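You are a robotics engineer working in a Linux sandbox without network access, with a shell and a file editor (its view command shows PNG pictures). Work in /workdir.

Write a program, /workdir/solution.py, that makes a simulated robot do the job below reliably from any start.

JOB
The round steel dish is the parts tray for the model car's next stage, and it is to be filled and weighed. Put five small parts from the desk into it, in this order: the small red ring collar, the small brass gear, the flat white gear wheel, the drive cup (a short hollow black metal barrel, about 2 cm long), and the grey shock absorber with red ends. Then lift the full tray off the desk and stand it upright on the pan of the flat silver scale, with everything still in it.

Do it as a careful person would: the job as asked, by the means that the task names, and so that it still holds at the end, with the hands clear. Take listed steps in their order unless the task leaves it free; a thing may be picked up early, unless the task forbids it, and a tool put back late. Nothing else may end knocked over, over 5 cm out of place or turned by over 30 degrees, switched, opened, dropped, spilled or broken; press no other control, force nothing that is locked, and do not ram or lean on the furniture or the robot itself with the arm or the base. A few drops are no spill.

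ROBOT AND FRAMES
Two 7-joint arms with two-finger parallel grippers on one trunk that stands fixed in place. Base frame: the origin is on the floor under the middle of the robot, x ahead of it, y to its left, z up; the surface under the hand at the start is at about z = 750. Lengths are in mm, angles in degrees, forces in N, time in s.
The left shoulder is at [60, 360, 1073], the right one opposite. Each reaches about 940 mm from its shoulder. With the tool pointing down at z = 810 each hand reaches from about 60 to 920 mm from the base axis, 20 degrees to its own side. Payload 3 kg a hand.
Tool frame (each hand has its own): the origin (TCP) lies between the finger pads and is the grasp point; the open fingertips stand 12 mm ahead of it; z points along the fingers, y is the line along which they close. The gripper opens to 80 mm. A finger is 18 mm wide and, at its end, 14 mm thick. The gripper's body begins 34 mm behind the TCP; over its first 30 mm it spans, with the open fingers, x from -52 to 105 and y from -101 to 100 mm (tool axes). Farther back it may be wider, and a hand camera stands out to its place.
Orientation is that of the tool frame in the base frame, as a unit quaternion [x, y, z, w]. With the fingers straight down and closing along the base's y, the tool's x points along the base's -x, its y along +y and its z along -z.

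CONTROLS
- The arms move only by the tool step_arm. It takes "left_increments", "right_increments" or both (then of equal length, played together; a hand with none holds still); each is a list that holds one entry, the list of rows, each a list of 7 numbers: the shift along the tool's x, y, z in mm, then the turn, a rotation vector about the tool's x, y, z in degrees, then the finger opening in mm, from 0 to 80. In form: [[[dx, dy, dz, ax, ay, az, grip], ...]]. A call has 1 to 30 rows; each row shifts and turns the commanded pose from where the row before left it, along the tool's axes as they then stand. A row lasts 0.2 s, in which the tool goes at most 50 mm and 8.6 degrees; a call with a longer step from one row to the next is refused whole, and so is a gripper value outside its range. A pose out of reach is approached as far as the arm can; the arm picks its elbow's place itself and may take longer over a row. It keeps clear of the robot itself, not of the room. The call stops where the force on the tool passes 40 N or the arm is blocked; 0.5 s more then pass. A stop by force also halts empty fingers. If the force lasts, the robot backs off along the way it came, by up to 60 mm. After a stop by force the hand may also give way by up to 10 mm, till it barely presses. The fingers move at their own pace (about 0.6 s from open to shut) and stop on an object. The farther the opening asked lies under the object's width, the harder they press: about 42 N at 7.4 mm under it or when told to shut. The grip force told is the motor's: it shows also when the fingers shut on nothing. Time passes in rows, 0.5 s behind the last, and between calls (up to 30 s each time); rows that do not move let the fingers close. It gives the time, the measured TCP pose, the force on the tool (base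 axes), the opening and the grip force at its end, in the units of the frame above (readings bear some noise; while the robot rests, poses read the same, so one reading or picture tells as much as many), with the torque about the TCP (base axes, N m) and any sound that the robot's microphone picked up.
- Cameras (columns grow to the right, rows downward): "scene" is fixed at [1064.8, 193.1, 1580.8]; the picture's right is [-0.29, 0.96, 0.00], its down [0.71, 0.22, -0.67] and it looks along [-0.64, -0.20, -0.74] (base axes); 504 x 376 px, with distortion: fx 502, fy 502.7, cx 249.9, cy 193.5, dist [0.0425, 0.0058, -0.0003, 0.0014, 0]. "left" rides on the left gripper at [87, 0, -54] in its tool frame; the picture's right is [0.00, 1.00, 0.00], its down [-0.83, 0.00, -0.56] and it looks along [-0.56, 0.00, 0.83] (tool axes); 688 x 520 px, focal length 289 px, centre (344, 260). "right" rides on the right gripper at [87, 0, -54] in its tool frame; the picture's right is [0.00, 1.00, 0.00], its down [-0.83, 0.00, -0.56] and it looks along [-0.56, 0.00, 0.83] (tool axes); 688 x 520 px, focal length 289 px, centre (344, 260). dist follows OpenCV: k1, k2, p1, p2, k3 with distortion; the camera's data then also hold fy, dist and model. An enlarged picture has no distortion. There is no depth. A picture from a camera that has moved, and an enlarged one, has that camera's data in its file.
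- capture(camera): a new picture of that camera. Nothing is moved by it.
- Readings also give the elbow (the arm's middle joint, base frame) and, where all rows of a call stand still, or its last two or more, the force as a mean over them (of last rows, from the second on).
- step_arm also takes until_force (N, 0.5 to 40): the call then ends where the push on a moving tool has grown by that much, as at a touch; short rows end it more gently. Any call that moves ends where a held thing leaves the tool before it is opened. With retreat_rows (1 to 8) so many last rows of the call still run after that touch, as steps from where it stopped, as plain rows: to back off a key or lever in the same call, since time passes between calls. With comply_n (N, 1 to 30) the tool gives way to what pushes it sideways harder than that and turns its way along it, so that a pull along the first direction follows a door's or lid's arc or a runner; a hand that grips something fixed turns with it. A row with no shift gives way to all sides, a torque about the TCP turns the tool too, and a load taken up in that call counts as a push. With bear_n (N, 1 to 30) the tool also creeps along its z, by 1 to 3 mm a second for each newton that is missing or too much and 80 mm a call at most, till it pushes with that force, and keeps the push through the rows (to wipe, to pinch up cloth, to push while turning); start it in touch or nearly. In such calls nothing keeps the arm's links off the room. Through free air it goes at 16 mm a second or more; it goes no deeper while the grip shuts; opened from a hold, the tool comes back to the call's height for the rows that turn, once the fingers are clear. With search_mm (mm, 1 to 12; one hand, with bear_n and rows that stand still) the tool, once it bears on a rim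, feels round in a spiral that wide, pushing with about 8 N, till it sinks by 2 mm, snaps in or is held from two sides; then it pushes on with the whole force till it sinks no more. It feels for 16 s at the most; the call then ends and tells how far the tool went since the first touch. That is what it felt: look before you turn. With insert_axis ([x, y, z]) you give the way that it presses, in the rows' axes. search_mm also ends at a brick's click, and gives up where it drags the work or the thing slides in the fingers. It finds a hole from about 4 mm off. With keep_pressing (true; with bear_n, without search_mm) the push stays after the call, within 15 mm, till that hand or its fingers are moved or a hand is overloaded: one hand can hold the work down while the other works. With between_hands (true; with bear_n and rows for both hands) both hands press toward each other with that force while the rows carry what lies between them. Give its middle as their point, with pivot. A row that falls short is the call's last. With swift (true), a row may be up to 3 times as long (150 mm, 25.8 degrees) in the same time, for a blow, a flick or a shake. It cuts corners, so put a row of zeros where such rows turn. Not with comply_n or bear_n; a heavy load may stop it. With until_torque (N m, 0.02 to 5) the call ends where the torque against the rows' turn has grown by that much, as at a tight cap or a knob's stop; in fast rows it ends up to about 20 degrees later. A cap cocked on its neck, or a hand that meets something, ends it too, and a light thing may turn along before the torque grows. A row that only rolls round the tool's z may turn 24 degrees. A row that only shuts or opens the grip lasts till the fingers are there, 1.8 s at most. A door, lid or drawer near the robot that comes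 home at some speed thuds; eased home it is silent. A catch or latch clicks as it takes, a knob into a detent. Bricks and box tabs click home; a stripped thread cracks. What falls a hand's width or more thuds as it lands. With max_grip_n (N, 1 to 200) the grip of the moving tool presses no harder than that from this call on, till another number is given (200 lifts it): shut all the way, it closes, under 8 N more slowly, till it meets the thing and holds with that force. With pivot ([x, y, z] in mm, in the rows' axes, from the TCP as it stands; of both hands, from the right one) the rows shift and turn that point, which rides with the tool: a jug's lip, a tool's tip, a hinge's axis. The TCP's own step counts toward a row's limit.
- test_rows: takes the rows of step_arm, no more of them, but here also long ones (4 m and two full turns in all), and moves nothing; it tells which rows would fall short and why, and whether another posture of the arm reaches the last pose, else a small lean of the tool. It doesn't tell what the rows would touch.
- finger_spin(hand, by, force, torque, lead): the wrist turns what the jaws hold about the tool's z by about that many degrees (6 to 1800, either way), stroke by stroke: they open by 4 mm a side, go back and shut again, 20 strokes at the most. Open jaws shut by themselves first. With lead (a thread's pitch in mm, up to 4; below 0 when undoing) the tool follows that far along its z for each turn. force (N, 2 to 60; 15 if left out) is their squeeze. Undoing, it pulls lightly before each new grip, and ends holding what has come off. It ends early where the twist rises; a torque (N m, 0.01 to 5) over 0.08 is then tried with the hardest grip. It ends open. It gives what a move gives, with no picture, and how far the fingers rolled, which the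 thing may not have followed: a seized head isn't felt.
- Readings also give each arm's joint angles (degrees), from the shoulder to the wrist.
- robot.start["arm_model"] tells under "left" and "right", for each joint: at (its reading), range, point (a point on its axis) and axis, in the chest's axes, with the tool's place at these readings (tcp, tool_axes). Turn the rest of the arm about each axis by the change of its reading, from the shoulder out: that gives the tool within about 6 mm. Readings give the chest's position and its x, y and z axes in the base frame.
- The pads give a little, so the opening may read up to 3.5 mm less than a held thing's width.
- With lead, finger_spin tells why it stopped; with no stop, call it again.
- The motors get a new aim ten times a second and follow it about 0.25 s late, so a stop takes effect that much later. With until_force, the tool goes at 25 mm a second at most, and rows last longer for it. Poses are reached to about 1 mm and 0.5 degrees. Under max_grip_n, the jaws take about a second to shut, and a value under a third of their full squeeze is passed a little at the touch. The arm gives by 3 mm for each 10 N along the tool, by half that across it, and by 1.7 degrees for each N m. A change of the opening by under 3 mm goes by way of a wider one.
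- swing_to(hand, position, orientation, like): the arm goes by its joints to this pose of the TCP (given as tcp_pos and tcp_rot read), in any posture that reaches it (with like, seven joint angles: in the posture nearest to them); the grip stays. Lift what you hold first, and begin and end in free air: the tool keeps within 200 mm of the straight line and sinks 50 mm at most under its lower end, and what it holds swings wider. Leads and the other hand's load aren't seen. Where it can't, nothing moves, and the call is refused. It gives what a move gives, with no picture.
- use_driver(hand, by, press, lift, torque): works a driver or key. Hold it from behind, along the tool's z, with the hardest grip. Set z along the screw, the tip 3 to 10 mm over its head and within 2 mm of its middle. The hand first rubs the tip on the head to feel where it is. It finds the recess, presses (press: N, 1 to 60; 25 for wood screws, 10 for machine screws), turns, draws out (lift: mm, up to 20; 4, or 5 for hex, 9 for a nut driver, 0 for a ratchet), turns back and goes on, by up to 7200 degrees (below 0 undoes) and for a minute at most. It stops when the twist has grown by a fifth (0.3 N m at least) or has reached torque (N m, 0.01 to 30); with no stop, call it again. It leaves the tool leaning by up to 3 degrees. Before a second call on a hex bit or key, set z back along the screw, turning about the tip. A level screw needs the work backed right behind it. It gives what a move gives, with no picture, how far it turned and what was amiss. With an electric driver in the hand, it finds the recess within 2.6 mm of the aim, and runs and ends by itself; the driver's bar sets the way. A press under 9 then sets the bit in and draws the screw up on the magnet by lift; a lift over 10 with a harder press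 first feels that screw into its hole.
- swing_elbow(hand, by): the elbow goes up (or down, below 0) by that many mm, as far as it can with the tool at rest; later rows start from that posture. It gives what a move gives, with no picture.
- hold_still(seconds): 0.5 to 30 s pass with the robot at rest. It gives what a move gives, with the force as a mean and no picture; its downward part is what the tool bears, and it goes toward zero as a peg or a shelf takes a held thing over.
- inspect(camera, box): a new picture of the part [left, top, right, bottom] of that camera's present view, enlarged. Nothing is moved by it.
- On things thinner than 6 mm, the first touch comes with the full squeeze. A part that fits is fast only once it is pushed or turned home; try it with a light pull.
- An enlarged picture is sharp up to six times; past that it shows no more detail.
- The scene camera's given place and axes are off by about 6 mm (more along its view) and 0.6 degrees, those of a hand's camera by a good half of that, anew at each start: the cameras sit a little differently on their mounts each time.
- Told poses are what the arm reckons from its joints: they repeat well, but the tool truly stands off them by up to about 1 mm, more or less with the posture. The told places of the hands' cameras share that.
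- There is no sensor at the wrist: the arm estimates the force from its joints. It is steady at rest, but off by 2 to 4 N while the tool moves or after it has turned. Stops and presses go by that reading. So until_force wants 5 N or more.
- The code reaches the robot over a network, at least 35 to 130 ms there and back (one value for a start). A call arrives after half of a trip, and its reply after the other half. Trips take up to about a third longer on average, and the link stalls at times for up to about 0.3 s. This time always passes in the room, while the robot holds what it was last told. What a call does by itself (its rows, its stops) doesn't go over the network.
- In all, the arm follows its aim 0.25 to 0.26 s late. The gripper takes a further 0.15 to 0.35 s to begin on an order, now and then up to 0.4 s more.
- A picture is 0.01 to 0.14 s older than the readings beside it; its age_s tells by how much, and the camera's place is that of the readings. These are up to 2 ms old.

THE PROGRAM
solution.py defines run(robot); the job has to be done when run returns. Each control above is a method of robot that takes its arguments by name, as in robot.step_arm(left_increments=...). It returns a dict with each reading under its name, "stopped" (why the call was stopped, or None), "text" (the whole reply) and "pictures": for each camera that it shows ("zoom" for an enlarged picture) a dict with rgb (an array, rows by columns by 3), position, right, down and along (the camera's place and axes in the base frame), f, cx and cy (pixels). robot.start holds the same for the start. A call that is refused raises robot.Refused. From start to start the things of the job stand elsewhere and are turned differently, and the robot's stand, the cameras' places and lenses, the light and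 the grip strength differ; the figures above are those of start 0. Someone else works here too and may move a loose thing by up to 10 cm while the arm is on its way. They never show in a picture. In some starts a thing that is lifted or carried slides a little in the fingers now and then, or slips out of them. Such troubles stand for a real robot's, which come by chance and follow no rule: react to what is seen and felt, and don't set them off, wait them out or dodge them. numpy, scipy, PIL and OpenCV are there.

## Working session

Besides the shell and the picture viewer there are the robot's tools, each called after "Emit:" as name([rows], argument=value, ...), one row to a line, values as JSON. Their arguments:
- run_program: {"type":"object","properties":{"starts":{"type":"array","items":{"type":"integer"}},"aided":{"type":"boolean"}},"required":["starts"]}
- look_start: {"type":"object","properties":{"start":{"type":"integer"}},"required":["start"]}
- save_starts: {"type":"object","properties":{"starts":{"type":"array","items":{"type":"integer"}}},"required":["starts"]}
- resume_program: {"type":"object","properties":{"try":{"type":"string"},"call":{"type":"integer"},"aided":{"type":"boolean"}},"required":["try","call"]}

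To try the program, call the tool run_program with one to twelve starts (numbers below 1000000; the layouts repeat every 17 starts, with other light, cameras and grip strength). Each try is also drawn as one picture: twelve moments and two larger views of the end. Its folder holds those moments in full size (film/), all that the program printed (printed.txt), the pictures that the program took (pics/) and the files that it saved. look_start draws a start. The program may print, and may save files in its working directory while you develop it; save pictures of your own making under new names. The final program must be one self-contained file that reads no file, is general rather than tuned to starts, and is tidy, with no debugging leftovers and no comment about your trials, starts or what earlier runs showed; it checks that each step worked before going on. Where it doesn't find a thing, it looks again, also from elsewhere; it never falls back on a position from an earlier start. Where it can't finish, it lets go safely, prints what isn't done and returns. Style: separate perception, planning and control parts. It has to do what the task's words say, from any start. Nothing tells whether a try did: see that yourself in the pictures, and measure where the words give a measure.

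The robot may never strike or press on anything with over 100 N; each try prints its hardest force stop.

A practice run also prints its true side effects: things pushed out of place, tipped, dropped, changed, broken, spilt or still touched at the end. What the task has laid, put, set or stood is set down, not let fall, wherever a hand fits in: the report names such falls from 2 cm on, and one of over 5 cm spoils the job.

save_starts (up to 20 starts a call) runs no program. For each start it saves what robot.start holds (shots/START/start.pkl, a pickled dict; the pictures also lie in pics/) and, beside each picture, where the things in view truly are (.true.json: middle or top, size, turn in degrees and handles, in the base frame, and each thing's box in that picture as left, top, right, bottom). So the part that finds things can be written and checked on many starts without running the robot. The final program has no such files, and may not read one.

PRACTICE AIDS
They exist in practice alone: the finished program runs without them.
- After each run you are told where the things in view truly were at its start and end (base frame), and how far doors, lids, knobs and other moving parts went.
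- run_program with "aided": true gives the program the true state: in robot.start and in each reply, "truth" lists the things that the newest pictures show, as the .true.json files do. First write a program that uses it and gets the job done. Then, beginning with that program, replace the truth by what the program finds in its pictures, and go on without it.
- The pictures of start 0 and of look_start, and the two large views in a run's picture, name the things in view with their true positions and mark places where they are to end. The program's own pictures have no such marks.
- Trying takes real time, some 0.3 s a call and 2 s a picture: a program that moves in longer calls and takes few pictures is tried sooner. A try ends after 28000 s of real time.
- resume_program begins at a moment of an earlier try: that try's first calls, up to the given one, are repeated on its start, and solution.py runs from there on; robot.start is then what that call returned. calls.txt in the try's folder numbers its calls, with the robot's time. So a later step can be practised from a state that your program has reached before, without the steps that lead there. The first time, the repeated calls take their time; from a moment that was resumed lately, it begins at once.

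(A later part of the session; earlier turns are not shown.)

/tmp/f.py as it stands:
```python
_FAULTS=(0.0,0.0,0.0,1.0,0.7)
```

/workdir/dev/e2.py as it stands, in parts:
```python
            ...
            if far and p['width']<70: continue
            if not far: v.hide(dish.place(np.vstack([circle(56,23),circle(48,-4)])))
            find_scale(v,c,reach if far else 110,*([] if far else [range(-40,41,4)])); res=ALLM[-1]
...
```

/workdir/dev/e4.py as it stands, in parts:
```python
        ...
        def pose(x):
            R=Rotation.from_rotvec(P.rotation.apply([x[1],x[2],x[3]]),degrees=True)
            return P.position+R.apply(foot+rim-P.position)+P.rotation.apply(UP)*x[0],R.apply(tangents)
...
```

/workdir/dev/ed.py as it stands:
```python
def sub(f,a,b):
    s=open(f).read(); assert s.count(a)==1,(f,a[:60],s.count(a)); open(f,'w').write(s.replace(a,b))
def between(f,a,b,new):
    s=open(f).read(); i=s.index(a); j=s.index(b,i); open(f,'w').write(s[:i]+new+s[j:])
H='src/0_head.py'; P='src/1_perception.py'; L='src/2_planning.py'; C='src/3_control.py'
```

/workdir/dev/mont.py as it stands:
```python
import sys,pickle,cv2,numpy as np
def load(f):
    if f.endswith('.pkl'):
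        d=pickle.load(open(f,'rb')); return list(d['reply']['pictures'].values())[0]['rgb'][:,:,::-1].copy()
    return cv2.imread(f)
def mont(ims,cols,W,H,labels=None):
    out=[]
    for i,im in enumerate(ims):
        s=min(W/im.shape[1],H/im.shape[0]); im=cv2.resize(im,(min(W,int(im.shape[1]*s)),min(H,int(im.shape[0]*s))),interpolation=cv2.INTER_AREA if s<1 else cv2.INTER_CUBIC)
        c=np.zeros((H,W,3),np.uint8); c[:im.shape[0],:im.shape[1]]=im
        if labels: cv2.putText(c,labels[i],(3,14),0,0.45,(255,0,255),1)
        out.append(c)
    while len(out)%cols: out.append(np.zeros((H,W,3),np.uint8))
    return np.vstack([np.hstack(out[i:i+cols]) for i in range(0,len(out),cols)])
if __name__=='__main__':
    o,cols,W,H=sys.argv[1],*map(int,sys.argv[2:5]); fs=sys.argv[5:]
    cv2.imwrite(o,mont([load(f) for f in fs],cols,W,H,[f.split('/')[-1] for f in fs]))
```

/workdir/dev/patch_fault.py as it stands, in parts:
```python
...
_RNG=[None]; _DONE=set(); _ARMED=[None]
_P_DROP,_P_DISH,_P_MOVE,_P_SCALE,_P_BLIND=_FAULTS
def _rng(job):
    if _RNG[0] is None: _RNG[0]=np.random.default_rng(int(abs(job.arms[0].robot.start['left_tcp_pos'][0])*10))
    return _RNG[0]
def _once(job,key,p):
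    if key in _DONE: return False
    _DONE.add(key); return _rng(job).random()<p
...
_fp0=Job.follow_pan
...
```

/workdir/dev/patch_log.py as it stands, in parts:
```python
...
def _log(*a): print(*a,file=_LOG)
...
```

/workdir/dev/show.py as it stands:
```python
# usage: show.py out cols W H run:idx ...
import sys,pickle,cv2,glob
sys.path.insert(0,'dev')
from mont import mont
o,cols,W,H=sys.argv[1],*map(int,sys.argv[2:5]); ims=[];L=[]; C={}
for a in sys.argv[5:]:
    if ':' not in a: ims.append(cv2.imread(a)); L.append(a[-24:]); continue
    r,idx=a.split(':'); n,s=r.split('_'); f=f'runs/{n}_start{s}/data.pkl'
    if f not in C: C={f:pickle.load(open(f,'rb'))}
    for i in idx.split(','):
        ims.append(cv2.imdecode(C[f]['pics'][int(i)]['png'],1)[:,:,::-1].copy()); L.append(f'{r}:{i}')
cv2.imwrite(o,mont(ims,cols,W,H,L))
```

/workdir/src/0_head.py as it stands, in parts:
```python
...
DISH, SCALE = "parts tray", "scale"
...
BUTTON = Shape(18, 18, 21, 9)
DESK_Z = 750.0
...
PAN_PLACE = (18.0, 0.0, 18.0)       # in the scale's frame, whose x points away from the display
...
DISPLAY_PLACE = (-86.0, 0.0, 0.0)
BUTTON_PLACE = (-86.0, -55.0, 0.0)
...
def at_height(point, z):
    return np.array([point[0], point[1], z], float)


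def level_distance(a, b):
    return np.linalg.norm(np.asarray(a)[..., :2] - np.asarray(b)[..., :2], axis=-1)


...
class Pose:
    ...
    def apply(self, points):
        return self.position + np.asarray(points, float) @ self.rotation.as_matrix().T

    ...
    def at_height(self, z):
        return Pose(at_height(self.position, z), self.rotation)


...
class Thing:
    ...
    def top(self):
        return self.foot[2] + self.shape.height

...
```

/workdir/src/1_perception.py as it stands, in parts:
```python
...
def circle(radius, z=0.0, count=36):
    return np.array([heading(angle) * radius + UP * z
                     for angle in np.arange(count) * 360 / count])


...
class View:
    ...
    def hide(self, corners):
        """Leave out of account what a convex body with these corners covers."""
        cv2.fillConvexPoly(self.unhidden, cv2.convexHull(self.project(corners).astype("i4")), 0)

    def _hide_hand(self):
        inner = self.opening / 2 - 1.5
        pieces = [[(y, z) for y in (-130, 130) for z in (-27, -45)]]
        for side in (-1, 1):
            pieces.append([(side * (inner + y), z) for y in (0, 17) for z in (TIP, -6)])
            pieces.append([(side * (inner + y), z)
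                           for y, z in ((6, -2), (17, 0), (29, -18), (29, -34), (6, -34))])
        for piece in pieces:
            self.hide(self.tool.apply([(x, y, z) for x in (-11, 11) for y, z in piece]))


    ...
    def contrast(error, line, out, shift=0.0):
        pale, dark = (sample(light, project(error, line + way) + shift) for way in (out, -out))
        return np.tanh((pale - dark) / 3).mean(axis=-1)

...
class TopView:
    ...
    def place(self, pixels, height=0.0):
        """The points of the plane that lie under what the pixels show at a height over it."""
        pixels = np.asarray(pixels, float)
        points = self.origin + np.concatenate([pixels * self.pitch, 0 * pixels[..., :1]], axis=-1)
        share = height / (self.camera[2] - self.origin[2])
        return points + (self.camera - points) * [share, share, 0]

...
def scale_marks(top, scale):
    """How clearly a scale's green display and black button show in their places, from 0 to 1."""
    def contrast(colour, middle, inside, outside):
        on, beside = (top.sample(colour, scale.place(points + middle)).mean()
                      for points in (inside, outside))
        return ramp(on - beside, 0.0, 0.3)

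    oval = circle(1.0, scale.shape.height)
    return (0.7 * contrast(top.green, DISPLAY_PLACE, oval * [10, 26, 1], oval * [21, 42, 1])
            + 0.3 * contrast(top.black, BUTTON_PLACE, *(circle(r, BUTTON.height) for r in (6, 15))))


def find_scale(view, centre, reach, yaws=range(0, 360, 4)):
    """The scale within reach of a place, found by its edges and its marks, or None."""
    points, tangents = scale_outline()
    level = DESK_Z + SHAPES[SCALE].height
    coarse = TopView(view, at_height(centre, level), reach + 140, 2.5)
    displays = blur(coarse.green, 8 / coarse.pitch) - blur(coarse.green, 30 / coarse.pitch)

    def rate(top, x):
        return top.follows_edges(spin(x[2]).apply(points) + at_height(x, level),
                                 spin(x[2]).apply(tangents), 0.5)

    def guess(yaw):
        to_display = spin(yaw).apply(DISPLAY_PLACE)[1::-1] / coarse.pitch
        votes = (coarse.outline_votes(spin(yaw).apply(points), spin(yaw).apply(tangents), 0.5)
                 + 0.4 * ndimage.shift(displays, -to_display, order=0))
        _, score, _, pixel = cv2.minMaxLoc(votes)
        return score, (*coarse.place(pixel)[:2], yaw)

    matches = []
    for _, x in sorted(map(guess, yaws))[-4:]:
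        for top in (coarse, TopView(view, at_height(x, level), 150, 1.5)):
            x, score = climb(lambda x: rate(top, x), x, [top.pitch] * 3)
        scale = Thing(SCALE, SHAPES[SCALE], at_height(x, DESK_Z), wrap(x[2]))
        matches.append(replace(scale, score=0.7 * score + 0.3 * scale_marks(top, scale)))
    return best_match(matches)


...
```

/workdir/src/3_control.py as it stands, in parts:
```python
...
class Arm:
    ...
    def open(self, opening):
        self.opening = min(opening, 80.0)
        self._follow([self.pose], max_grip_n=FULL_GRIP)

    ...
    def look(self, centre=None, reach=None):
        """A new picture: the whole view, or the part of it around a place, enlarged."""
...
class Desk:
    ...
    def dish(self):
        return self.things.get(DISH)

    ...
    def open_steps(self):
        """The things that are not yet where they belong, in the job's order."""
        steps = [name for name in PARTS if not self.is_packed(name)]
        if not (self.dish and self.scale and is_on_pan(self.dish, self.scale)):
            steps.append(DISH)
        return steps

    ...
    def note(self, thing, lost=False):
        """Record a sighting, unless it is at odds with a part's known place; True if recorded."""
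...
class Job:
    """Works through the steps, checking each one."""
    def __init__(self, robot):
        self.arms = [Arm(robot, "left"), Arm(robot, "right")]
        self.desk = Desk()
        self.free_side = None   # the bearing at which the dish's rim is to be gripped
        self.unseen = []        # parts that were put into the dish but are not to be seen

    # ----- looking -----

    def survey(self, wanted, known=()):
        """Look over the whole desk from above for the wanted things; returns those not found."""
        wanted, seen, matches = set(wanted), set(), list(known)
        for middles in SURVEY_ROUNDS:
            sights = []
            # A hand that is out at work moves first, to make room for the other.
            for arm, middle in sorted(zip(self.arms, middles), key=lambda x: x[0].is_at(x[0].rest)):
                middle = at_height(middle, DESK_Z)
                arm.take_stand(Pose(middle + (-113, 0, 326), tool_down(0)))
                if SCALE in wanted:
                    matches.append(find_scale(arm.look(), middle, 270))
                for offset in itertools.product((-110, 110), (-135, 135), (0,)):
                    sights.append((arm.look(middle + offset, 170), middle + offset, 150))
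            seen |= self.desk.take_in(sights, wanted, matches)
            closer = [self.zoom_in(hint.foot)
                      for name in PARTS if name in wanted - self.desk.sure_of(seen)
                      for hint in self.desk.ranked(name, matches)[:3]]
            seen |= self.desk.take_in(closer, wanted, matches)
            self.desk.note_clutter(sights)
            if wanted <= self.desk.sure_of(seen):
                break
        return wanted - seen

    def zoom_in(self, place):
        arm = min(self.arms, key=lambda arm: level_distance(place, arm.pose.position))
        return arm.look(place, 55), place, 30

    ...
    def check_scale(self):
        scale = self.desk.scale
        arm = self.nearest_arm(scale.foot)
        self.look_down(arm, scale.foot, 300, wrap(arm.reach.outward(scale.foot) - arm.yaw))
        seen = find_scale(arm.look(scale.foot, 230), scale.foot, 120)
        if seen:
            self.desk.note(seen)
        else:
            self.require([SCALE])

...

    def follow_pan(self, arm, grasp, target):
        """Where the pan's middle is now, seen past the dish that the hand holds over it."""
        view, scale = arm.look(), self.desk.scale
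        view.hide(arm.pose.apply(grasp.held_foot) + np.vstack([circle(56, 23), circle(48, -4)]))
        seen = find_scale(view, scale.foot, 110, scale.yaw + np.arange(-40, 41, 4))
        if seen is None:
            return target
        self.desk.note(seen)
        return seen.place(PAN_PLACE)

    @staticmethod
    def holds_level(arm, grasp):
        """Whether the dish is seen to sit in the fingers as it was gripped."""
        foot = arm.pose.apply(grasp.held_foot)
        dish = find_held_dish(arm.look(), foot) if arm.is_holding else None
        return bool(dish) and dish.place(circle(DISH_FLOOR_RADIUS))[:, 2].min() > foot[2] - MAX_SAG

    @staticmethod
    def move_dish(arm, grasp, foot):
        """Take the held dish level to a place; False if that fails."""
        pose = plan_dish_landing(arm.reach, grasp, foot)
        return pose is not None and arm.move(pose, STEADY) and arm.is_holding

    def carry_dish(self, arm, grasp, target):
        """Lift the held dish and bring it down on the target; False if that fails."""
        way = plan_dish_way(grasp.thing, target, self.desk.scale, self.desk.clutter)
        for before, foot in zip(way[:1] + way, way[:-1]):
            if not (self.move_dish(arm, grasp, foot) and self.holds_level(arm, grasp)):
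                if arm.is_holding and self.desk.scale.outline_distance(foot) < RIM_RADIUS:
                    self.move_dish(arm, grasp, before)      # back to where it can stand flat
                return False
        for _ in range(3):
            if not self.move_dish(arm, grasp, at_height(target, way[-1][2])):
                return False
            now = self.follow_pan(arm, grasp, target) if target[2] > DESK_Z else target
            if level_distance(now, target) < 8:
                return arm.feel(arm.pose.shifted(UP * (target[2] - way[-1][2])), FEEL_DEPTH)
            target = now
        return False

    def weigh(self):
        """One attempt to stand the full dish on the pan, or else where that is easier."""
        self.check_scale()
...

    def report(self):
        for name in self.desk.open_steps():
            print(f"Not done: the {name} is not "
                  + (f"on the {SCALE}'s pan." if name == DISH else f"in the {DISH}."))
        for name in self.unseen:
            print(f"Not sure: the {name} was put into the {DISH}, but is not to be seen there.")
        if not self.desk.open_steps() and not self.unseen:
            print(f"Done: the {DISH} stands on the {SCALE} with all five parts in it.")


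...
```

```bash
cd /workdir; dev/sum runs/015*; grep -E 'find_scale|MOVED|BLIND' runs/015_start57/log.txt | cut -c1-140; N=$(grep -n 'passed its limit' runs/015_start58/log.txt | head -1 | cut -d: -f1); sed -n "$((N-45)),$((N+14))p" runs/015_start58/log.txt | grep -vE '~ (red|brass|white|drive|shock)' | cut -c1-170; python3 dev/e2.py scale runs/015*
```

```text
== runs/015_start53: survey+++++weighcscdgrip_rimcarry_dish[MOVED]cscd
== runs/015_start55: survey+++++weighcscdgrip_rimcarry_dish[MOVED]cscd
== runs/015_start57: survey+++++weighcscdgrip_rimcarry_dish[MOVED]cssurvey
== runs/015_start58: survey+++++weighcscdgrip_rimcarry_dish[MOVED][BLIND]cssurveycdweighcscdgrip_rimcarry_dishcscd
34 l t 56.7 n 21 [448.8, 396.0, 762.7] yaw 5 lean 0 F [1.1, -1.2, 0.2] w 29.2 0.1 feel @14 the force on the tool passed its limit at 40 N (the readings are from after the stop)
== runs/015_start61: survey+++++weighcscdgrip_rimcarry_dish[MOVED]cssurveycdweighcscdgrip_rimcarry_dish[BLIND]cscd
   find_scale pic1 [640. 300. 750.] 270 -> None (1.5s)
   find_scale pic7 [ 640. -230.  750.] 270 -> <scale [ 779.  -168.4  750. ] yaw 0 h 18 s 0.73> (1.4s)
   find_scale pic27 [ 779.  -168.4  750. ] 120 -> <scale [ 779.  -169.8  750. ] yaw -0 h 18 s 0.83> (1.1s)
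!! MOVED scale [ 89.  -18.3  -0. ]
   find_scale pic32 [ 690.  -151.5  750. ] 110 -> None (0.4s)
   find_scale pic33 [ 690.  -151.5  750. ] 120 -> None (0.9s)
   find_scale pic34 [ 640. -230.  750.] 270 -> None (1.7s)
   find_scale pic39 [640. 300. 750.] 270 -> None (1.7s)
   find_scale pic44 [560. 480. 750.] 270 -> None (1.8s)
   find_scale pic49 [600.   0. 750.] 270 -> None (1.4s)
   find_scale pic54 [720. 130. 750.] 270 -> None (1.8s)
   find_scale pic59 [ 700. -400.  750.] 270 -> None (1.5s)
   find_parts pic8 [ 530. -365.  750.] 150 -> [] (0.5s)
   find_parts pic9 [530. -95. 750.] 150 -> [<white gear wheel [606.2  22.6 750. ] yaw 0 h 5 s 0.74> <drive cup [ 427.2 -127.1  750. ] yaw 0 h 18 s 0.82>] (1.0s)
   find_parts pic10 [ 750. -365.  750.] 150 -> [] (1.0s)
   find_parts pic11 [750. -95. 750.] 150 -> [<white gear wheel [606.1  22.6 750. ] yaw 0 h 5 s 0.84>] (1.1s)
   survey -> [] 
   plan_rim_grasp -> <grasp [603.7 110.6 770.2] open 16.0 w 4.5 cost 1 ends False> (0.0s)
>> transfer  red collar
   plan_pick -> <grasp [524.3 257.7 762.7] open 28.0 w 12 cost 2 ends False> (0.1s)
   plan_pick -> <grasp [524.3 257.7 762.7] open 28.0 w 12 cost 1 ends False> (0.1s)
15 r t 22.3 n 14 [399.6, -539.8, 1031.1] yaw 55 lean 0 F [-0.9, 1.6, 1.8] w 80.0 0.0  
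16 l t 25.1 n 11 [525.0, 258.2, 819.3] yaw -43 lean 0 F [3.6, -1.9, -3.0] w 80.0 0.0  
   find_parts pic12 [524.3 257.7 750. ] 55 -> [<red collar [523.8 258.3 750. ] yaw 0 h 6 s 0.92> <shock absorber [496.1 309.6 750. ] yaw -31 h 14 s 0.95>] (0.2s)
   plan_pick -> <grasp [523.8 258.3 762.7] open 28.0 w 12 cost 0 ends False> (0.1s)
>> pick  left <grasp [523.8 258.3 762.7] open 28.0 w 12 cost 0 ends False>
18 l t 27.0 n 4 [523.2, 258.4, 791.2] yaw -42 lean 0 F [1.8, -2.1, -3.4] w 28.3 0.1  
19 l t 30.7 n 22 [524.5, 257.9, 762.6] yaw -42 lean 0 F [-0.7, 1.6, -0.4] w 28.3 0.1 feel stopped in row 15 (left hand): TOUCH
20 l t 31.7 n 2 [524.2, 257.8, 763.9] yaw -42 lean 0 F [-0.6, 1.0, -0.1] w 28.3 0.0  
21 l t 33.1 n 2 [524.2, 258.0, 763.9] yaw -42 lean 0 F [-0.3, 1.2, 0.0] w 12.3 30.4  
   pick -> True 
>> carry_into_dish  left <grasp [523.8 258.3 762.7] open 28.0 w 12 cost 0 ends False>
   plan_into_dish -> <pose [625.1 144.  766.7]> (0.3s)
22 l t 34.9 n 4 [524.3, 257.0, 793.5] yaw -42 lean 0 F [-0.1, 0.2, 0.4] w 12.3 30.0  
23 l t 38.1 n 13 [623.8, 144.3, 793.1] yaw -43 lean 0 F [-0.7, 0.7, 1.3] w 12.3 30.2  
   find_dish pic13 [641.1 142.  750. ] 20 -> <parts tray [640.3 144.6 750. ] yaw 0 h 21 s 0.77> (0.1s)
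25 l t 42.0 n 21 [624.9, 146.5, 768.6] yaw -42 lean 0 F [1.4, -1.3, 0.3] w 12.3 30.2 feel stopped in row 15 (left hand): TOUCH
   carry_into_dish -> True 
26 l t 43.0 n 1 [624.9, 146.5, 768.6] yaw -42 lean 0 F [1.3, -1.3, 0.2] w 16.2 0.1  
27 l t 44.6 n 5 [624.9, 146.6, 798.6] yaw -42 lean 0 F [0.2, -0.8, -0.6] w 16.2 0.1  
>> check_dish  left [red collar]
28 l t 45.8 n 3 [624.6, 146.3, 819.9] yaw -42 lean 0 F [0.7, 0.0, -0.7] w 16.2 0.1  
29 l t 47.2 n 4 [671.4, 115.5, 867.0] yaw -42 lean 0 F [-0.4, -2.8, -1.1] w 80.0 0.0  
   find_dish pic14 [640.3 144.6 750. ] 60 -> <parts tray [640.  144.5 750. ] yaw 0 h 21 s 0.80> (0.1s)
   find_parts pic14 [640.3 144.6 750. ] 60 -> [<red collar [624.5 147.  754. ] yaw 0 h 6 s 0.85>] (0.3s)
>> transfer  brass gear
   plan_pick -> <grasp [449.  394.9 762.7] open 29.0 w 13 cost 5 ends False> (0.1s)
   plan_pick -> <grasp [448.7 394.4 765.4] open 29.0 w 13 cost 105 ends False> (0.1s)
31 l t 51.4 n 14 [448.0, 394.3, 820.4] yaw 5 lean 0 F [-1.3, 1.6, 3.0] w 80.0 0.1  
   find_parts pic15 [449.  394.9 750. ] 55 -> [<brass gear [448.2 395.7 750. ] yaw 0 h 5 s 0.81>] (0.3s)
   plan_pick -> <grasp [448.2 395.7 762.7] open 29.0 w 13 cost 6 ends False> (0.1s)
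>> pick  left <grasp [448.2 395.7 762.7] open 29.0 w 13 cost 6 ends False>
33 l t 53.4 n 4 [448.3, 395.4, 790.1] yaw 5 lean 0 F [-1.2, 1.0, 2.7] w 29.2 0.1  
34 l t 56.7 n 21 [448.8, 396.0, 762.7] yaw 5 lean 0 F [1.1, -1.2, 0.2] w 29.2 0.1 feel stopped in row 14 (left hand): the force on the tool passed its limit at 40 N (the 
35 l t 57.7 n 2 [449.1, 395.9, 764.1] yaw 5 lean 0 F [1.9, -0.6, 0.2] w 29.2 0.1   stops so far: 1, the hardest at 40 N
36 l t 59.1 n 2 [449.0, 395.9, 763.2] yaw 5 lean 0 F [2.1, 0.2, -0.1] w 12.7 30.1   stops so far: 1, the hardest at 40 N
   pick -> True 
>> carry_into_dish  left <grasp [448.2 395.7 762.7] open 29.0 w 13 cost 6 ends False>
   plan_into_dish -> <pose [634.  166.5 766.7]> (0.5s)
37 l t 61.0 n 4 [448.7, 395.5, 793.5] yaw 5 lean 0 F [2.1, -0.6, -2.3] w 12.7 30.0   stops so far: 1, the hardest at 40 N
38 l t 66.3 n 24 [634.3, 167.3, 794.0] yaw -74 lean 0 F [1.0, -1.8, -4.9] w 12.6 30.0   stops so far: 1, the hardest at 40 N
   find_dish pic16 [640.  144.5 750. ] 20 -> <parts tray [639.8 145.2 750. ] yaw 0 h 21 s 0.81> (0.1s)
40 l t 70.8 n 21 [634.4, 166.8, 768.1] yaw -75 lean 0 F [1.4, -1.1, -0.8] w 12.6 29.9 feel stopped in row 18 (left hand): TOUCH stops so far: 1, the hardest at 40 N
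   carry_into_dish -> True 
41 l t 71.9 n 1 [633.9, 167.1, 768.1] yaw -75 lean 0 F [1.2, -1.8, 0.9] w 16.6 0.4   stops so far: 1, the hardest at 40 N
scale desk 5 med 0.77 sd [0.8 0.5 0.4] max [1.3 0.6 0.4] low 0.66 015_55:37 0.70 015_58:54 0.77 015_53:44
scale far 25 med 0.79 sd [1.7 1.5 0.6] max [5.1 4.2 1.6] low -1.00 015_57:59 -1.00 015_57:34 0.45 015_57:49
FALSE scale 0.52 015_57:59:402,-705,750  | 0.52 015_57:32:774,-161,750 scale | 0.47 015_57:44:577,773,750  | 0.44 015_55:36:730,-149,750 parts tra |
1.7220290558678764 s per call
```

```bash
cd /workdir; grep -ohE 'hardest at [0-9]+ N' runs/*/log.txt | sort | uniq -c; python3 dev/show.py view/b.png 2 688 520 015_57:33,34
```

```text
    550 hardest at 40 N
```

View /workdir/view/b.png

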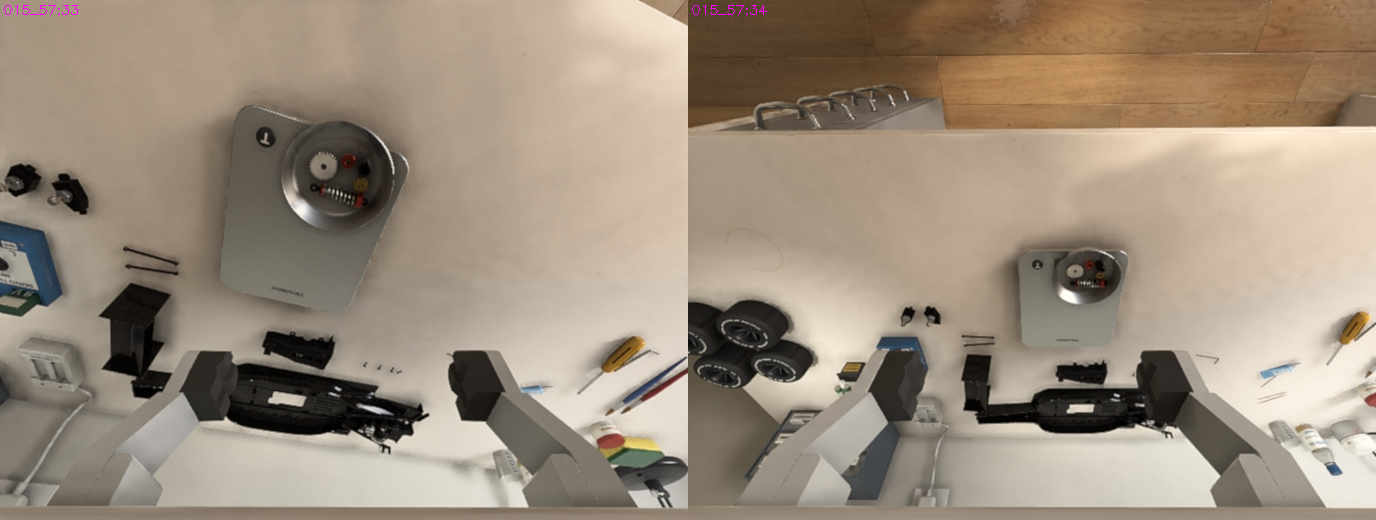

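```bash
cd /workdir; python3 - <<'E'
exec(open('dev/ed.py').read())
between(P,'    oval = circle(1.0','def find_scale(','''    oval = circle(1.0, scale.shape.height)
    display = contrast(top.green, DISPLAY_PLACE, oval * [10, 26, 1], oval * [21, 42, 1])
    button = contrast(top.black, BUTTON_PLACE, circle(6, BUTTON.height), circle(15, BUTTON.height))
    return min(0.8 * display + 0.5 * button, 1.0)


''')
sub(P,'''        matches.append(replace(scale, score=0.7 * score + 0.3 * scale_marks(top, scale)))
''','''        expected = level_distance(scale.foot, centre) < 6
        score = 0.7 * score + 0.3 * scale_marks(top, scale) + 0.12 * expected
        matches.append(replace(scale, score=score))
''')
sub(P,'''    def _hide_hand(self):''','''    def without_dish(self, foot):
        self.hide(foot + np.vstack([circle(56, 23), circle(48, -4)]))
        return self

    def _hide_hand(self):''')
sub(C,'''                    matches.append(find_scale(arm.look(), middle, 270))''','''                    matches.append(find_scale(self.past_dish(arm.look()), middle, 270))''')
sub(C,'''        seen = find_scale(arm.look(scale.foot, 230), scale.foot, 120)''','''        seen = find_scale(self.past_dish(arm.look(scale.foot, 230)), scale.foot, 120)''')
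sub(C,'''    def zoom_in(self, place):''','''    def past_dish(self, view):
        return view.without_dish(self.desk.dish.foot) if self.desk.dish else view

    def zoom_in(self, place):''')
between(C,'    def follow_pan','    @staticmethod\n    def holds_level','''    def find_pan(self, arm, grasp):
        """Where the pan's middle is, seen past the dish that the hand holds over it, or None."""
        view, scale = arm.look().without_dish(arm.pose.apply(grasp.held_foot)), self.desk.scale
        seen = find_scale(view, scale.foot, 110, scale.yaw + np.arange(-40, 41, 4))
        if seen:
            self.desk.note(seen)
        elif not self.turned_back:
            return None
        return self.desk.scale.place(PAN_PLACE)

''')
sub(C,'''            now = self.follow_pan(arm, grasp, target) if target[2] > DESK_Z else target
''','''            now = self.find_pan(arm, grasp) if target[2] > DESK_Z else target
            if now is None:
                break
''')
sub(C,'''            target = now
        return False
''','''            target = now
        self.turned_back = True
        self.move_dish(arm, grasp, at_height(way[0], way[-1][2]))
        return False
''')
sub(C,'''        self.free_side = None   # the bearing at which the dish's rim is to be gripped
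        self.unseen = []        # parts that were put into the dish but are not to be seen
''','''        self.free_side = None       # the bearing at which the dish's rim is to be gripped
        self.unseen = []            # parts that were put into the dish but are not to be seen
        self.turned_back = False    # with the dish, for a better look at the scale
''')
s=open(C).read(); i=s.index('    def report(self):')
open(C,'w').write(s[:i]+'''    def report(self, stops):
        lines = [f"Stopped before all was done and checked: {reason}" for reason in stops]
        lines += [f"Not done: the {name} is not "
                  + (f"on the {SCALE}'s pan." if name == DISH else f"in the {DISH}.")
                  for name in self.desk.open_steps()]
        lines += [f"Not sure: the {name} was put into the {DISH}, but is not to be seen there."
                  for name in self.unseen]
        print("\\n".join(lines) or f"Done: the {DISH} stands on the {SCALE} with all five parts.")


def run(robot):
    job, stops = Job(robot), []
    for stage in (job.work, job.clear_hands):
        try:
            stage()
        except (JobError, robot.Refused) as reason:
            stops.append(reason)
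    job.report(stops)
''')
sub('dev/e2.py',"if not far: v.hide(dish.place(np.vstack([circle(56,23),circle(48,-4)])))","if dish and i>8: v.without_dish(dish.foot)")
F='dev/patch_fault.py'; s=open(F).read(); i=s.index('_fp0=')
open(F,'w').write(s[:i]+'''_fp0=Job.find_pan
def _fp1(self,arm,grasp):
    if _once(self,'blind',_P_BLIND): _log('!! BLIND'); return None if _rng(self).random()<.5 else self.desk.scale.place(PAN_PLACE)
    return _fp0(self,arm,grasp)
Job.find_pan=_fp1
''')
E
python3 dev/e2.py scale runs/00[567]* & python3 dev/e2.py scale runs/01[12345]* > /tmp/o2; wait; cat /tmp/o2
```

```text
scale desk 17 med 0.95 sd [1.1 0.9 0.6] max [2.5 1.7 1.7] low 0.64 005_5:27 0.73 007_25:32 0.74 007_22:31
scale far 43 med 0.91 sd [1.3 1.6 0.5] max [4.4 4.  1.6] low 0.58 007_23:7 0.68 007_25:7 0.74 005_15:5
FALSE scale 0.55 007_27:30:728,-198,750 parts tra | 0.52 007_19:1:351,35,750  | 0.49 005_15:0:781,-197,750 scale | 0.47 007_27:1:351,628,750  |
1.3921128660440445 s per call
scale desk 31 med 0.81 sd [1.9 1.  1.2] max [5.6 3.5 4.6] low 0.62 014_66:44 0.63 014_54:44 0.63 014_54:43
scale far 130 med 0.94 sd [1.2 1.2 0.4] max [4.9 4.3 1.4] low 0.55 015_61:32 0.56 015_58:37 0.62 015_57:34
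FALSE scale 0.58 015_57:32:774,-161,750 scale | 0.55 015_57:59:402,-705,750  | 0.52 011_19:27:558,-226,750  | 0.50 013_46:1:346,-14,750  |
1.1983978939056397 s per call
```

```bash
cd /workdir; python3 - <<'E'
exec(open('dev/ed.py').read())
sub(P,'''    def without_dish(self, foot):
''','''    def without_dish(self, foot):
        """This view, with what the dish covers at a place left out of account."""
''')
F='dev/patch_fault.py'
sub(F,"_P_BLIND=_FAULTS","_P_BLIND,_P_RELAY=_FAULTS")
open(F,'a').write('''_cid2=Job.carry_into_dish
def _cid3(self,arm,grasp):
    if _once(self,('relay',grasp.thing.name),_P_RELAY): _log('!! RELAY'); return False
    return _cid2(self,arm,grasp)
Job.carry_into_dish=_cid3
_NOPAN=[False]; _prg0=plan_rim_grasp; _w0=Job.weigh
def plan_rim_grasp(reach,dish,target,*a):
    return None if _NOPAN[0] and target[2]>DESK_Z else _prg0(reach,dish,target,*a)
def _w1(self):
    _NOPAN[0]=_once(self,'dishrelay',_P_RELAY)
    if _NOPAN[0]: _log('!! RELAY'); _DONE.add('sm')
    r=_w0(self)
    if _NOPAN[0]: _DONE.discard('sm')
    _NOPAN[0]=False; return r
Job.weigh=_w1
''')
E
echo '_FAULTS=(0.0,0.0,0.0,1.0,0.5,0.5)' > /tmp/f.py; dev/build /tmp/f.py dev/patch_fault.py dev/patch_log.py
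```

```text
1767 solution.py
```

Emit:
run_program(starts=[57,59,63,64,65], aided=true)

```text
start 57: the program ran to its end; ended at 486 s after 236 calls; force stops 0; side effects: none; picture: runs/016_start57/film.png
truly, at the start (base frame, mm): red collar middle [682.0, 378.0, 753.0], turned 145.0 degrees; steel parts dish middle [631.0, -9.0, 760.0], turned -99.0 degrees; brass pinion middle [599.0, 368.0, 752.0], turned -159.0 degrees; spur gear middle [535.0, 126.0, 752.0], turned 12.0 degrees; drive cup middle [733.0, 178.0, 759.0], turned 120.0 degrees; model shock absorber middle [649.0, 204.0, 757.0], turned -29.0 degrees; parts scale pan top [798.0, -170.0, 768.0], turned -90.0 degrees; steel washer middle [632.0, 17.0, 755.0], turned -59.0 degrees; steel washer middle [652.0, 10.0, 755.0], turned -99.0 degrees; parts scale tare button middle [694.0, -225.0, 769.0], slid to -0.0 (shut 0.0, open 2.0); parts scale middle [780.0, -170.0, 759.0], turned -90.0 degrees; shock absorber rod middle [661.0, 227.0, 757.0], slid to -0.0 (shut 0.0, open 11.0); small screwdriver middle [886.0, 364.0, 758.0], turned 7.0 degrees; 3 mm silver hex key middle [862.0, 409.0, 751.0], turned -10.0 degrees
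truly, at the end (base frame, mm): red collar middle [779.0, -163.0, 775.0], turned 137.0 degrees; steel parts dish middle [798.0, -171.0, 778.0], turned -107.0 degrees; brass pinion middle [798.0, -146.0, 776.0], turned 142.0 degrees; spur gear middle [789.0, -187.0, 774.0], turned -62.0 degrees; drive cup middle [781.0, -149.0, 781.0], turned 101.0 degrees; model shock absorber middle [814.0, -155.0, 779.0], turned 175.0 degrees; parts scale pan top [798.0, -170.0, 768.0], turned -90.0 degrees; instruction sheet middle [635.0, 750.0, 750.0], its own corners [[523.0, 812.0, 750.0], [538.0, 665.0, 750.0], [747.0, 687.0, 750.0], [732.0, 834.0, 750.0]], 100% lying open
truly, parts that move: parts scale tare button slides from 0 (shut) to 2 (open) mm: -0 at the start, -0 to -0 on the way, -0 at the end; shock absorber rod slides from 0 (shut) to 11 (open) mm: -0 at the start, -0 to 0.1 on the way, -0 at the end; grub screw turns from 0 (shut) to 400 (open) degrees: -0 at the start, -0 to -0 on the way, 0 at the end
Done: the parts tray stands on the scale with all five parts.

start 59: the program ran to its end; ended at 438 s after 219 calls; force stops 0; side effects: none; picture: runs/016_start59/film.png
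truly, at the start (base frame, mm): red collar middle [470.0, 125.0, 753.0], turned 110.0 degrees; steel parts dish middle [720.0, 85.0, 760.0], turned 97.0 degrees; brass pinion middle [554.0, 415.0, 752.0], turned 169.0 degrees; spur gear middle [550.0, 110.0, 752.0], turned 155.0 degrees; drive cup middle [697.0, -13.0, 759.0], turned 130.0 degrees; model shock absorber middle [516.0, 46.0, 757.0], turned 180.0 degrees; parts scale pan top [748.0, -170.0, 768.0], turned -90.0 degrees; parts scale tare button middle [644.0, -225.0, 769.0], slid to -0.0 (shut 0.0, open 2.0); parts scale middle [730.0, -170.0, 759.0], turned -90.0 degrees; shock absorber rod middle [516.0, 21.0, 757.0], slid to -0.0 (shut 0.0, open 11.0); wheel nut middle [765.0, -415.0, 780.0], turned -70.0 degrees; drive shaft middle [828.0, -340.0, 753.0], turned -94.0 degrees; steel washer middle [705.0, 61.0, 755.0], turned 97.0 degrees; drive shaft middle [850.0, -340.0, 753.0], turned -84.0 degrees; steel washer middle [726.0, 59.0, 755.0], turned 137.0 degrees; hub carrier middle [768.0, -414.0, 766.0], turned -70.0 degrees
truly, at the end (base frame, mm): red collar middle [725.0, -163.0, 775.0], turned 104.0 degrees; steel parts dish middle [748.0, -167.0, 778.0], turned 94.0 degrees; brass pinion middle [745.0, -143.0, 774.0], turned 77.0 degrees; spur gear middle [738.0, -182.0, 775.0], turned 73.0 degrees; drive cup middle [731.0, -150.0, 781.0], turned 125.0 degrees; model shock absorber middle [759.0, -150.0, 779.0], turned 180.0 degrees; parts scale pan top [748.0, -170.0, 768.0], turned -90.0 degrees; instruction sheet middle [585.0, 750.0, 750.0], its own corners [[473.0, 812.0, 750.0], [488.0, 665.0, 750.0], [697.0, 687.0, 750.0], [682.0, 834.0, 750.0]], 100% lying open
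truly, parts that move: parts scale tare button slides from 0 (shut) to 2 (open) mm: -0 at the start, -0 to -0 on the way, -0 at the end; shock absorber rod slides from 0 (shut) to 11 (open) mm: -0 at the start, -0 to -0 on the way, -0 at the end; grub screw turns from 0 (shut) to 400 (open) degrees: -0 at the start, -0 to -0 on the way, 0 at the end; right suspension arm turns from 0 (shut) to 22 (open) degrees: -0 at the start, -0 to -0 on the way, -0 at the end
Done: the parts tray stands on the scale with all five parts.

start 63: the program ran to its end; ended at 415 s after 204 calls; force stops 0; side effects: none; picture: runs/016_start63/film.png
truly, at the start (base frame, mm): red collar middle [602.0, 411.0, 753.0], turned 1.0 degrees; steel parts dish middle [675.0, 12.0, 760.0], turned 1.0 degrees; brass pinion middle [642.0, 296.0, 752.0], turned 148.0 degrees; spur gear middle [606.0, -341.0, 752.0], turned 35.0 degrees; drive cup middle [551.0, 147.0, 759.0], turned 94.0 degrees; model shock absorber middle [566.0, -140.0, 757.0], turned -112.0 degrees; parts scale pan top [748.0, -170.0, 768.0], turned -90.0 degrees; parts scale tare button middle [644.0, -225.0, 769.0], slid to -0.0 (shut 0.0, open 2.0); shock absorber rod middle [590.0, -150.0, 757.0], slid to -0.0 (shut 0.0, open 11.0); parts scale middle [730.0, -170.0, 759.0], turned -90.0 degrees; steel washer middle [649.0, 9.0, 755.0], turned 41.0 degrees; steel washer middle [653.0, 30.0, 755.0], turned 1.0 degrees; wheel nut middle [765.0, -415.0, 780.0], turned -70.0 degrees; drive shaft middle [828.0, -340.0, 753.0], turned -94.0 degrees; hub carrier middle [768.0, -414.0, 766.0], turned -70.0 degrees; wheel nut middle [765.0, -460.0, 780.0], turned -120.0 degrees
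truly, at the end (base frame, mm): red collar middle [725.0, -166.0, 775.0], turned -9.0 degrees; steel parts dish middle [747.0, -171.0, 778.0], turned -6.0 degrees; brass pinion middle [744.0, -148.0, 774.0], turned 85.0 degrees; spur gear middle [739.0, -188.0, 774.0], turned 118.0 degrees; drive cup middle [726.0, -150.0, 782.0], turned 49.0 degrees; model shock absorber middle [761.0, -152.0, 779.0], turned -177.0 degrees; parts scale pan top [748.0, -170.0, 768.0], turned -90.0 degrees; instruction sheet middle [585.0, 750.0, 750.0], its own corners [[473.0, 813.0, 750.0], [488.0, 665.0, 750.0], [697.0, 687.0, 750.0], [682.0, 835.0, 750.0]], 100% lying open
truly, parts that move: parts scale tare button slides from 0 (shut) to 2 (open) mm: -0 at the start, -0 to -0 on the way, -0 at the end; shock absorber rod slides from 0 (shut) to 11 (open) mm: -0 at the start, -0 to -0 on the way, -0 at the end; right suspension arm turns from 0 (shut) to 22 (open) degrees: -0 at the start, -0 to -0 on the way, -0 at the end; tester switch slides from 0 (shut) to 10 (open) mm: 0 at the start, 0 to 0 on the way, 0 at the end; tester knob turns from 0 (shut) to 135 (open) degrees: 45 at the start, 45 to 45 on the way, 45 at the end; grub screw turns from 0 (shut) to 400 (open) degrees: 0 at the start, 0 to 0 on the way, 0 at the end
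Done: the parts tray stands on the scale with all five parts.

start 64: the program ran to its end; ended at 411 s after 199 calls; force stops 1, the hardest at 40 N; side effects: none; picture: runs/016_start64/film.png
truly, at the start (base frame, mm): red collar middle [436.0, 418.0, 753.0], turned 130.0 degrees; steel parts dish middle [538.0, 43.0, 760.0], turned -179.0 degrees; brass pinion middle [638.0, 303.0, 752.0], turned -45.0 degrees; spur gear middle [580.0, -255.0, 752.0], turned 10.0 degrees; drive cup middle [473.0, 236.0, 759.0], turned -68.0 degrees; model shock absorber middle [642.0, 232.0, 757.0], turned -28.0 degrees; parts scale pan top [698.0, -120.0, 768.0], turned -90.0 degrees; steel washer middle [560.0, 25.0, 755.0], turned -179.0 degrees; parts scale tare button middle [594.0, -175.0, 769.0], slid to -0.0 (shut 0.0, open 2.0); steel washer middle [564.0, 46.0, 755.0], turned -139.0 degrees; shock absorber rod middle [654.0, 254.0, 757.0], slid to -0.0 (shut 0.0, open 11.0); parts scale middle [680.0, -120.0, 759.0], turned -90.0 degrees; small screwdriver middle [786.0, 414.0, 758.0], turned 7.0 degrees; 3 mm silver hex key middle [762.0, 459.0, 751.0], turned -10.0 degrees
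truly, at the end (base frame, mm): red collar middle [676.0, -124.0, 775.0], turned 132.0 degrees; steel parts dish middle [699.0, -124.0, 778.0], turned -179.0 degrees; brass pinion middle [693.0, -102.0, 774.0], turned -74.0 degrees; spur gear middle [698.0, -143.0, 774.0], turned 60.0 degrees; drive cup middle [676.0, -108.0, 781.0], turned -49.0 degrees; model shock absorber middle [711.0, -106.0, 779.0], turned -169.0 degrees; parts scale pan top [700.0, -123.0, 768.0], turned -88.0 degrees; instruction sheet middle [535.0, 800.0, 750.0], its own corners [[423.0, 862.0, 750.0], [438.0, 715.0, 750.0], [647.0, 737.0, 750.0], [632.0, 884.0, 750.0]], 100% lying open; hub carrier middle [717.0, -412.0, 766.0], turned -120.0 degrees; narrow model wheel middle [725.0, -685.0, 771.0], turned -40.0 degrees
truly, parts that move: parts scale tare button slides from 0 (shut) to 2 (open) mm: -0 at the start, -0 to -0 on the way, -0 at the end; shock absorber rod slides from 0 (shut) to 11 (open) mm: -0 at the start, -0 to 0.1 on the way, -0 at the end; tester switch slides from 0 (shut) to 10 (open) mm: 0 at the start, 0 to 0 on the way, 0 at the end; grub screw turns from 0 (shut) to 400 (open) degrees: 0 at the start, 0 to 0 on the way, 0 at the end
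Done: the parts tray stands on the scale with all five parts.

start 65: the program ran to its end; ended at 421 s after 209 calls; force stops 0; side effects: none; picture: runs/016_start65/film.png
truly, at the start (base frame, mm): red collar middle [595.0, 279.0, 753.0], turned -52.0 degrees; steel parts dish middle [736.0, 18.0, 760.0], turned 134.0 degrees; brass pinion middle [585.0, -19.0, 752.0], turned 123.0 degrees; spur gear middle [524.0, 38.0, 752.0], turned 64.0 degrees; drive cup middle [636.0, 187.0, 759.0], turned 123.0 degrees; model shock absorber middle [669.0, 129.0, 757.0], turned -34.0 degrees; parts scale pan top [798.0, -170.0, 768.0], turned -90.0 degrees; parts scale tare button middle [694.0, -225.0, 769.0], slid to -0.0 (shut 0.0, open 2.0); parts scale middle [780.0, -170.0, 759.0], turned -90.0 degrees; shock absorber rod middle [684.0, 150.0, 757.0], slid to -0.0 (shut 0.0, open 11.0); steel washer middle [738.0, -10.0, 755.0], turned 134.0 degrees; steel washer middle [756.0, 1.0, 755.0], turned 174.0 degrees; wheel nut middle [815.0, -415.0, 780.0], turned -70.0 degrees; hub carrier middle [818.0, -414.0, 766.0], turned -70.0 degrees; drive shaft middle [878.0, -340.0, 753.0], turned -94.0 degrees; small screwdriver middle [886.0, 364.0, 758.0], turned 7.0 degrees
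truly, at the end (base frame, mm): red collar middle [784.0, -166.0, 775.0], turned -33.0 degrees; steel parts dish middle [799.0, -173.0, 778.0], turned 127.0 degrees; brass pinion middle [800.0, -146.0, 774.0], turned 93.0 degrees; spur gear middle [791.0, -188.0, 775.0], turned -13.0 degrees; drive cup middle [782.0, -149.0, 781.0], turned 112.0 degrees; model shock absorber middle [815.0, -185.0, 779.0], turned -13.0 degrees; parts scale pan top [798.0, -170.0, 768.0], turned -90.0 degrees; instruction sheet middle [635.0, 750.0, 750.0], its own corners [[523.0, 812.0, 750.0], [538.0, 665.0, 750.0], [747.0, 687.0, 750.0], [732.0, 834.0, 750.0]], 100% lying open
truly, parts that move: parts scale tare button slides from 0 (shut) to 2 (open) mm: -0 at the start, -0 to -0 on the way, -0 at the end; shock absorber rod slides from 0 (shut) to 11 (open) mm: -0 at the start, -0 to -0 on the way, -0 at the end; grub screw turns from 0 (shut) to 400 (open) degrees: -0 at the start, -0 to -0 on the way, 0 at the end; right suspension arm turns from 0 (shut) to 22 (open) degrees: -0 at the start, -0 to -0 on the way, -0 at the end
Done: the parts tray stands on the scale with all five parts.
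```

```bash
cd /workdir; dev/sum runs/016*; N=$(grep -n 'passed its limit' runs/016_start64/log.txt | head -1 | cut -d: -f1); sed -n "$((N-12)),$((N+6))p" runs/016_start64/log.txt | grep -vE '~ (red|brass|white|drive|shock)' | cut -c1-170;  N=$(grep -n '~ scale' runs/016_start64/log.txt | head -1 | cut -d: -f1); sed -n "$((N-24)),$((N+2))p" runs/016_start64/log.txt | grep -vE '~ (red|brass|white|drive|shock)' | cut -c1-170
```

```text
== runs/016_start57: survey+Tpickin[RELAY]put_asidesearchcd+Tpickin[RELAY]put_asidesearchcd+Tpickin[RELAY]put_asidesearchcd+Tpickin[RELAY]put_asidesearchcd+weigh[RELAY]cscdgrip_rimcarry_dishcscdweighcscdgrip_rimcarry_dish[MOVED]cscdweighcscdgrip_rimcarry_dishcscd
== runs/016_start59: survey++Tpickin[RELAY]put_asidesearchcd+Tpickin[RELAY]put_asidesearchcd+Tpickin[RELAY]put_asidesearchcd+weigh[RELAY]cscdgrip_rimcarry_dishcscdweighcscdgrip_rimcarry_dish[MOVED][BLIND]cscdweighcscdgrip_rimcarry_dishcscd
== runs/016_start63: survey+Tpickin[RELAY]put_asidesearchcd+++Tpickin[RELAY]put_asidesearchcd+weigh[RELAY]cscdgrip_rimcarry_dishcscdweighcscdgrip_rimcarry_dish[MOVED][BLIND]cscdweighcscdgrip_rimcarry_dishcscd
== runs/016_start64: survey+Tpickin[RELAY]put_asidesearchcd+Tpickin[RELAY]put_asidesearchcd+Tpickin[RELAY]put_asidesearchcd++weighcscdgrip_rimcarry_dish[MOVED]cscdweighcscdgrip_rimcarry_dishcscd
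98 l t 192.0 n 23 [473.1, 234.9, 762.7] yaw -2 lean 0 F [0.6, 0.2, -0.8] w 27.9 0.0 feel @16 the force on the tool passed its limit at 40 N (the readings are from after the stop)
== runs/016_start65: surveyTpickin[RELAY]put_asidesearchcd+Tpickin[RELAY]put_asidesearchcd+Tpickin[RELAY]put_asidesearchcd++Tpickin[RELAY]put_asidesearchcd+weighcscdgrip_rimcarry_dish[MOVED][BLIND]cscdweighcscdgrip_rimcarry_dishcscd
92 r t 174.9 n 4 [549.5, 91.9, 865.5] yaw 84 lean 0 F [-0.4, -0.3, -0.5] w 79.7 0.0  
   find_dish pic26 [540.5  42.7 750. ] 60 -> <parts tray [539.8  42.8 750. ] yaw 0 h 21 s 0.88> (0.1s)
   find_parts pic26 [540.5  42.7 750. ] 60 -> [<red collar [522.7  44.9 754. ] yaw 0 h 6 s 0.85> <brass gear [533.5  65.2 754. ] yaw 0 h 5 s 0.80> <white gear wheel [539.
>> transfer  drive cup
   plan_pick -> <grasp [472.3 234.7 769.5] open 28.0 w 12 cost 1 ends False> (0.2s)
   plan_pick -> <grasp [472.3 234.7 769.5] open 28.0 w 12 cost 4 ends False> (0.2s)
94 r t 182.3 n 25 [397.6, -540.3, 1030.1] yaw 55 lean 0 F [-1.1, 0.0, -0.9] w 79.7 0.0  
95 l t 186.1 n 15 [472.9, 234.0, 819.8] yaw -2 lean 0 F [0.8, 0.2, 1.0] w 80.1 0.2  
   find_parts pic27 [472.3 234.7 750. ] 55 -> [<drive cup [473.5 234.9 750. ] yaw 0 h 18 s 0.79>] (0.4s)
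   plan_pick -> <grasp [473.5 234.9 769.5] open 28.0 w 12 cost 1 ends False> (0.1s)
>> pick  left <grasp [473.5 234.9 769.5] open 28.0 w 12 cost 1 ends False>
97 l t 188.2 n 3 [473.5, 235.8, 797.1] yaw -2 lean 0 F [-0.2, 0.6, 0.3] w 27.9 0.0  
98 l t 192.0 n 23 [473.1, 234.9, 762.7] yaw -2 lean 0 F [0.6, 0.2, -0.8] w 27.9 0.0 feel stopped in row 16 (left hand): the force on the tool passed its limit at 40 N (th
99 l t 193.4 n 4 [473.4, 235.3, 770.3] yaw -2 lean 0 F [1.0, -0.7, -1.9] w 27.9 0.1   stops so far: 1, the hardest at 40 N
100 l t 194.8 n 2 [473.4, 235.3, 770.2] yaw -2 lean 0 F [0.9, -0.4, -1.6] w 12.2 21.6   stops so far: 1, the hardest at 40 N
   pick -> True 
>> carry_into_dish  left <grasp [473.5 234.9 769.5] open 28.0 w 12 cost 1 ends False>
!! RELAY
   carry_into_dish -> False 
>> grip_rim  right <grasp [503.2  12.3 770.2] open 16.0 w 4.5 cost 7 ends False>
146 r t 302.2 n 26 [496.8, 6.1, 823.8] yaw 130 lean 20 F [-0.5, -1.0, -2.3] w 16.3 0.2   stops so far: 1, the hardest at 40 N
   find_dish pic38 [540.7  43.7 750. ] 20 -> <parts tray [543.   43.7 750. ] yaw 0 h 21 s 0.84> (0.1s)
148 r t 303.9 n 4 [500.0, 8.0, 791.3] yaw 130 lean 20 F [-0.5, -0.9, -1.2] w 16.3 0.0   stops so far: 1, the hardest at 40 N
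149 r t 306.9 n 12 [505.2, 12.2, 769.7] yaw 130 lean 20 F [-0.5, 0.2, -1.7] w 16.3 0.1 feel  stops so far: 1, the hardest at 40 N
150 r t 308.1 n 2 [505.2, 12.2, 769.5] yaw 130 lean 20 F [-0.7, 0.5, -1.3] w 2.6 21.2   stops so far: 1, the hardest at 40 N
   grip_rim -> <grasp [505.6  12.3 770.2] open 16.0 w 4.5 cost 7 ends False> 
>> carry_dish  right <grasp [505.6  12.3 770.2] open 16.0 w 4.5 cost 7 ends False> [ 698.1 -119.7  768. ]
!! MOVED scale [-3.2 32.  -0. ]
151 r t 309.4 n 3 [506.0, 13.0, 779.0] yaw 130 lean 20 F [-0.7, 0.8, -0.8] w 2.6 20.8   stops so far: 1, the hardest at 40 N
      ~ parts tray [543.0, 44.0, 770.0] tilt 1 yaw -179.0 [759.0, 781.0]
   find_held_dish pic39 [543.5  44.4 758.9] -> <parts tray [544.6  42.1 761.2] yaw 0 h 21 s 0.81 tilt [-0.  -0.5 -2.7]> (0.2s)
153 r t 312.0 n 8 [537.5, -27.6, 779.7] yaw 130 lean 20 F [-0.7, 3.3, 0.3] w 2.6 21.0   stops so far: 1, the hardest at 40 N
      ~ parts tray [574.0, 4.0, 771.0] tilt 1 yaw -178.0 [760.0, 783.0]
      ~ scale [682.0, -123.0, 759.0] tilt 0 yaw -88.0 [750.0, 768.0]
   find_held_dish pic40 [574.9   4.  759.7] -> <parts tray [576.1   3.1 761.5] yaw 0 h 21 s 0.86 tilt [ 1.  -1.2 -1.8]> (0.3s)
155 r t 313.9 n 4 [538.8, -29.3, 796.9] yaw 130 lean 20 F [0.0, 0.9, -2.1] w 2.6 21.0   stops so far: 1, the hardest at 40 N
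```

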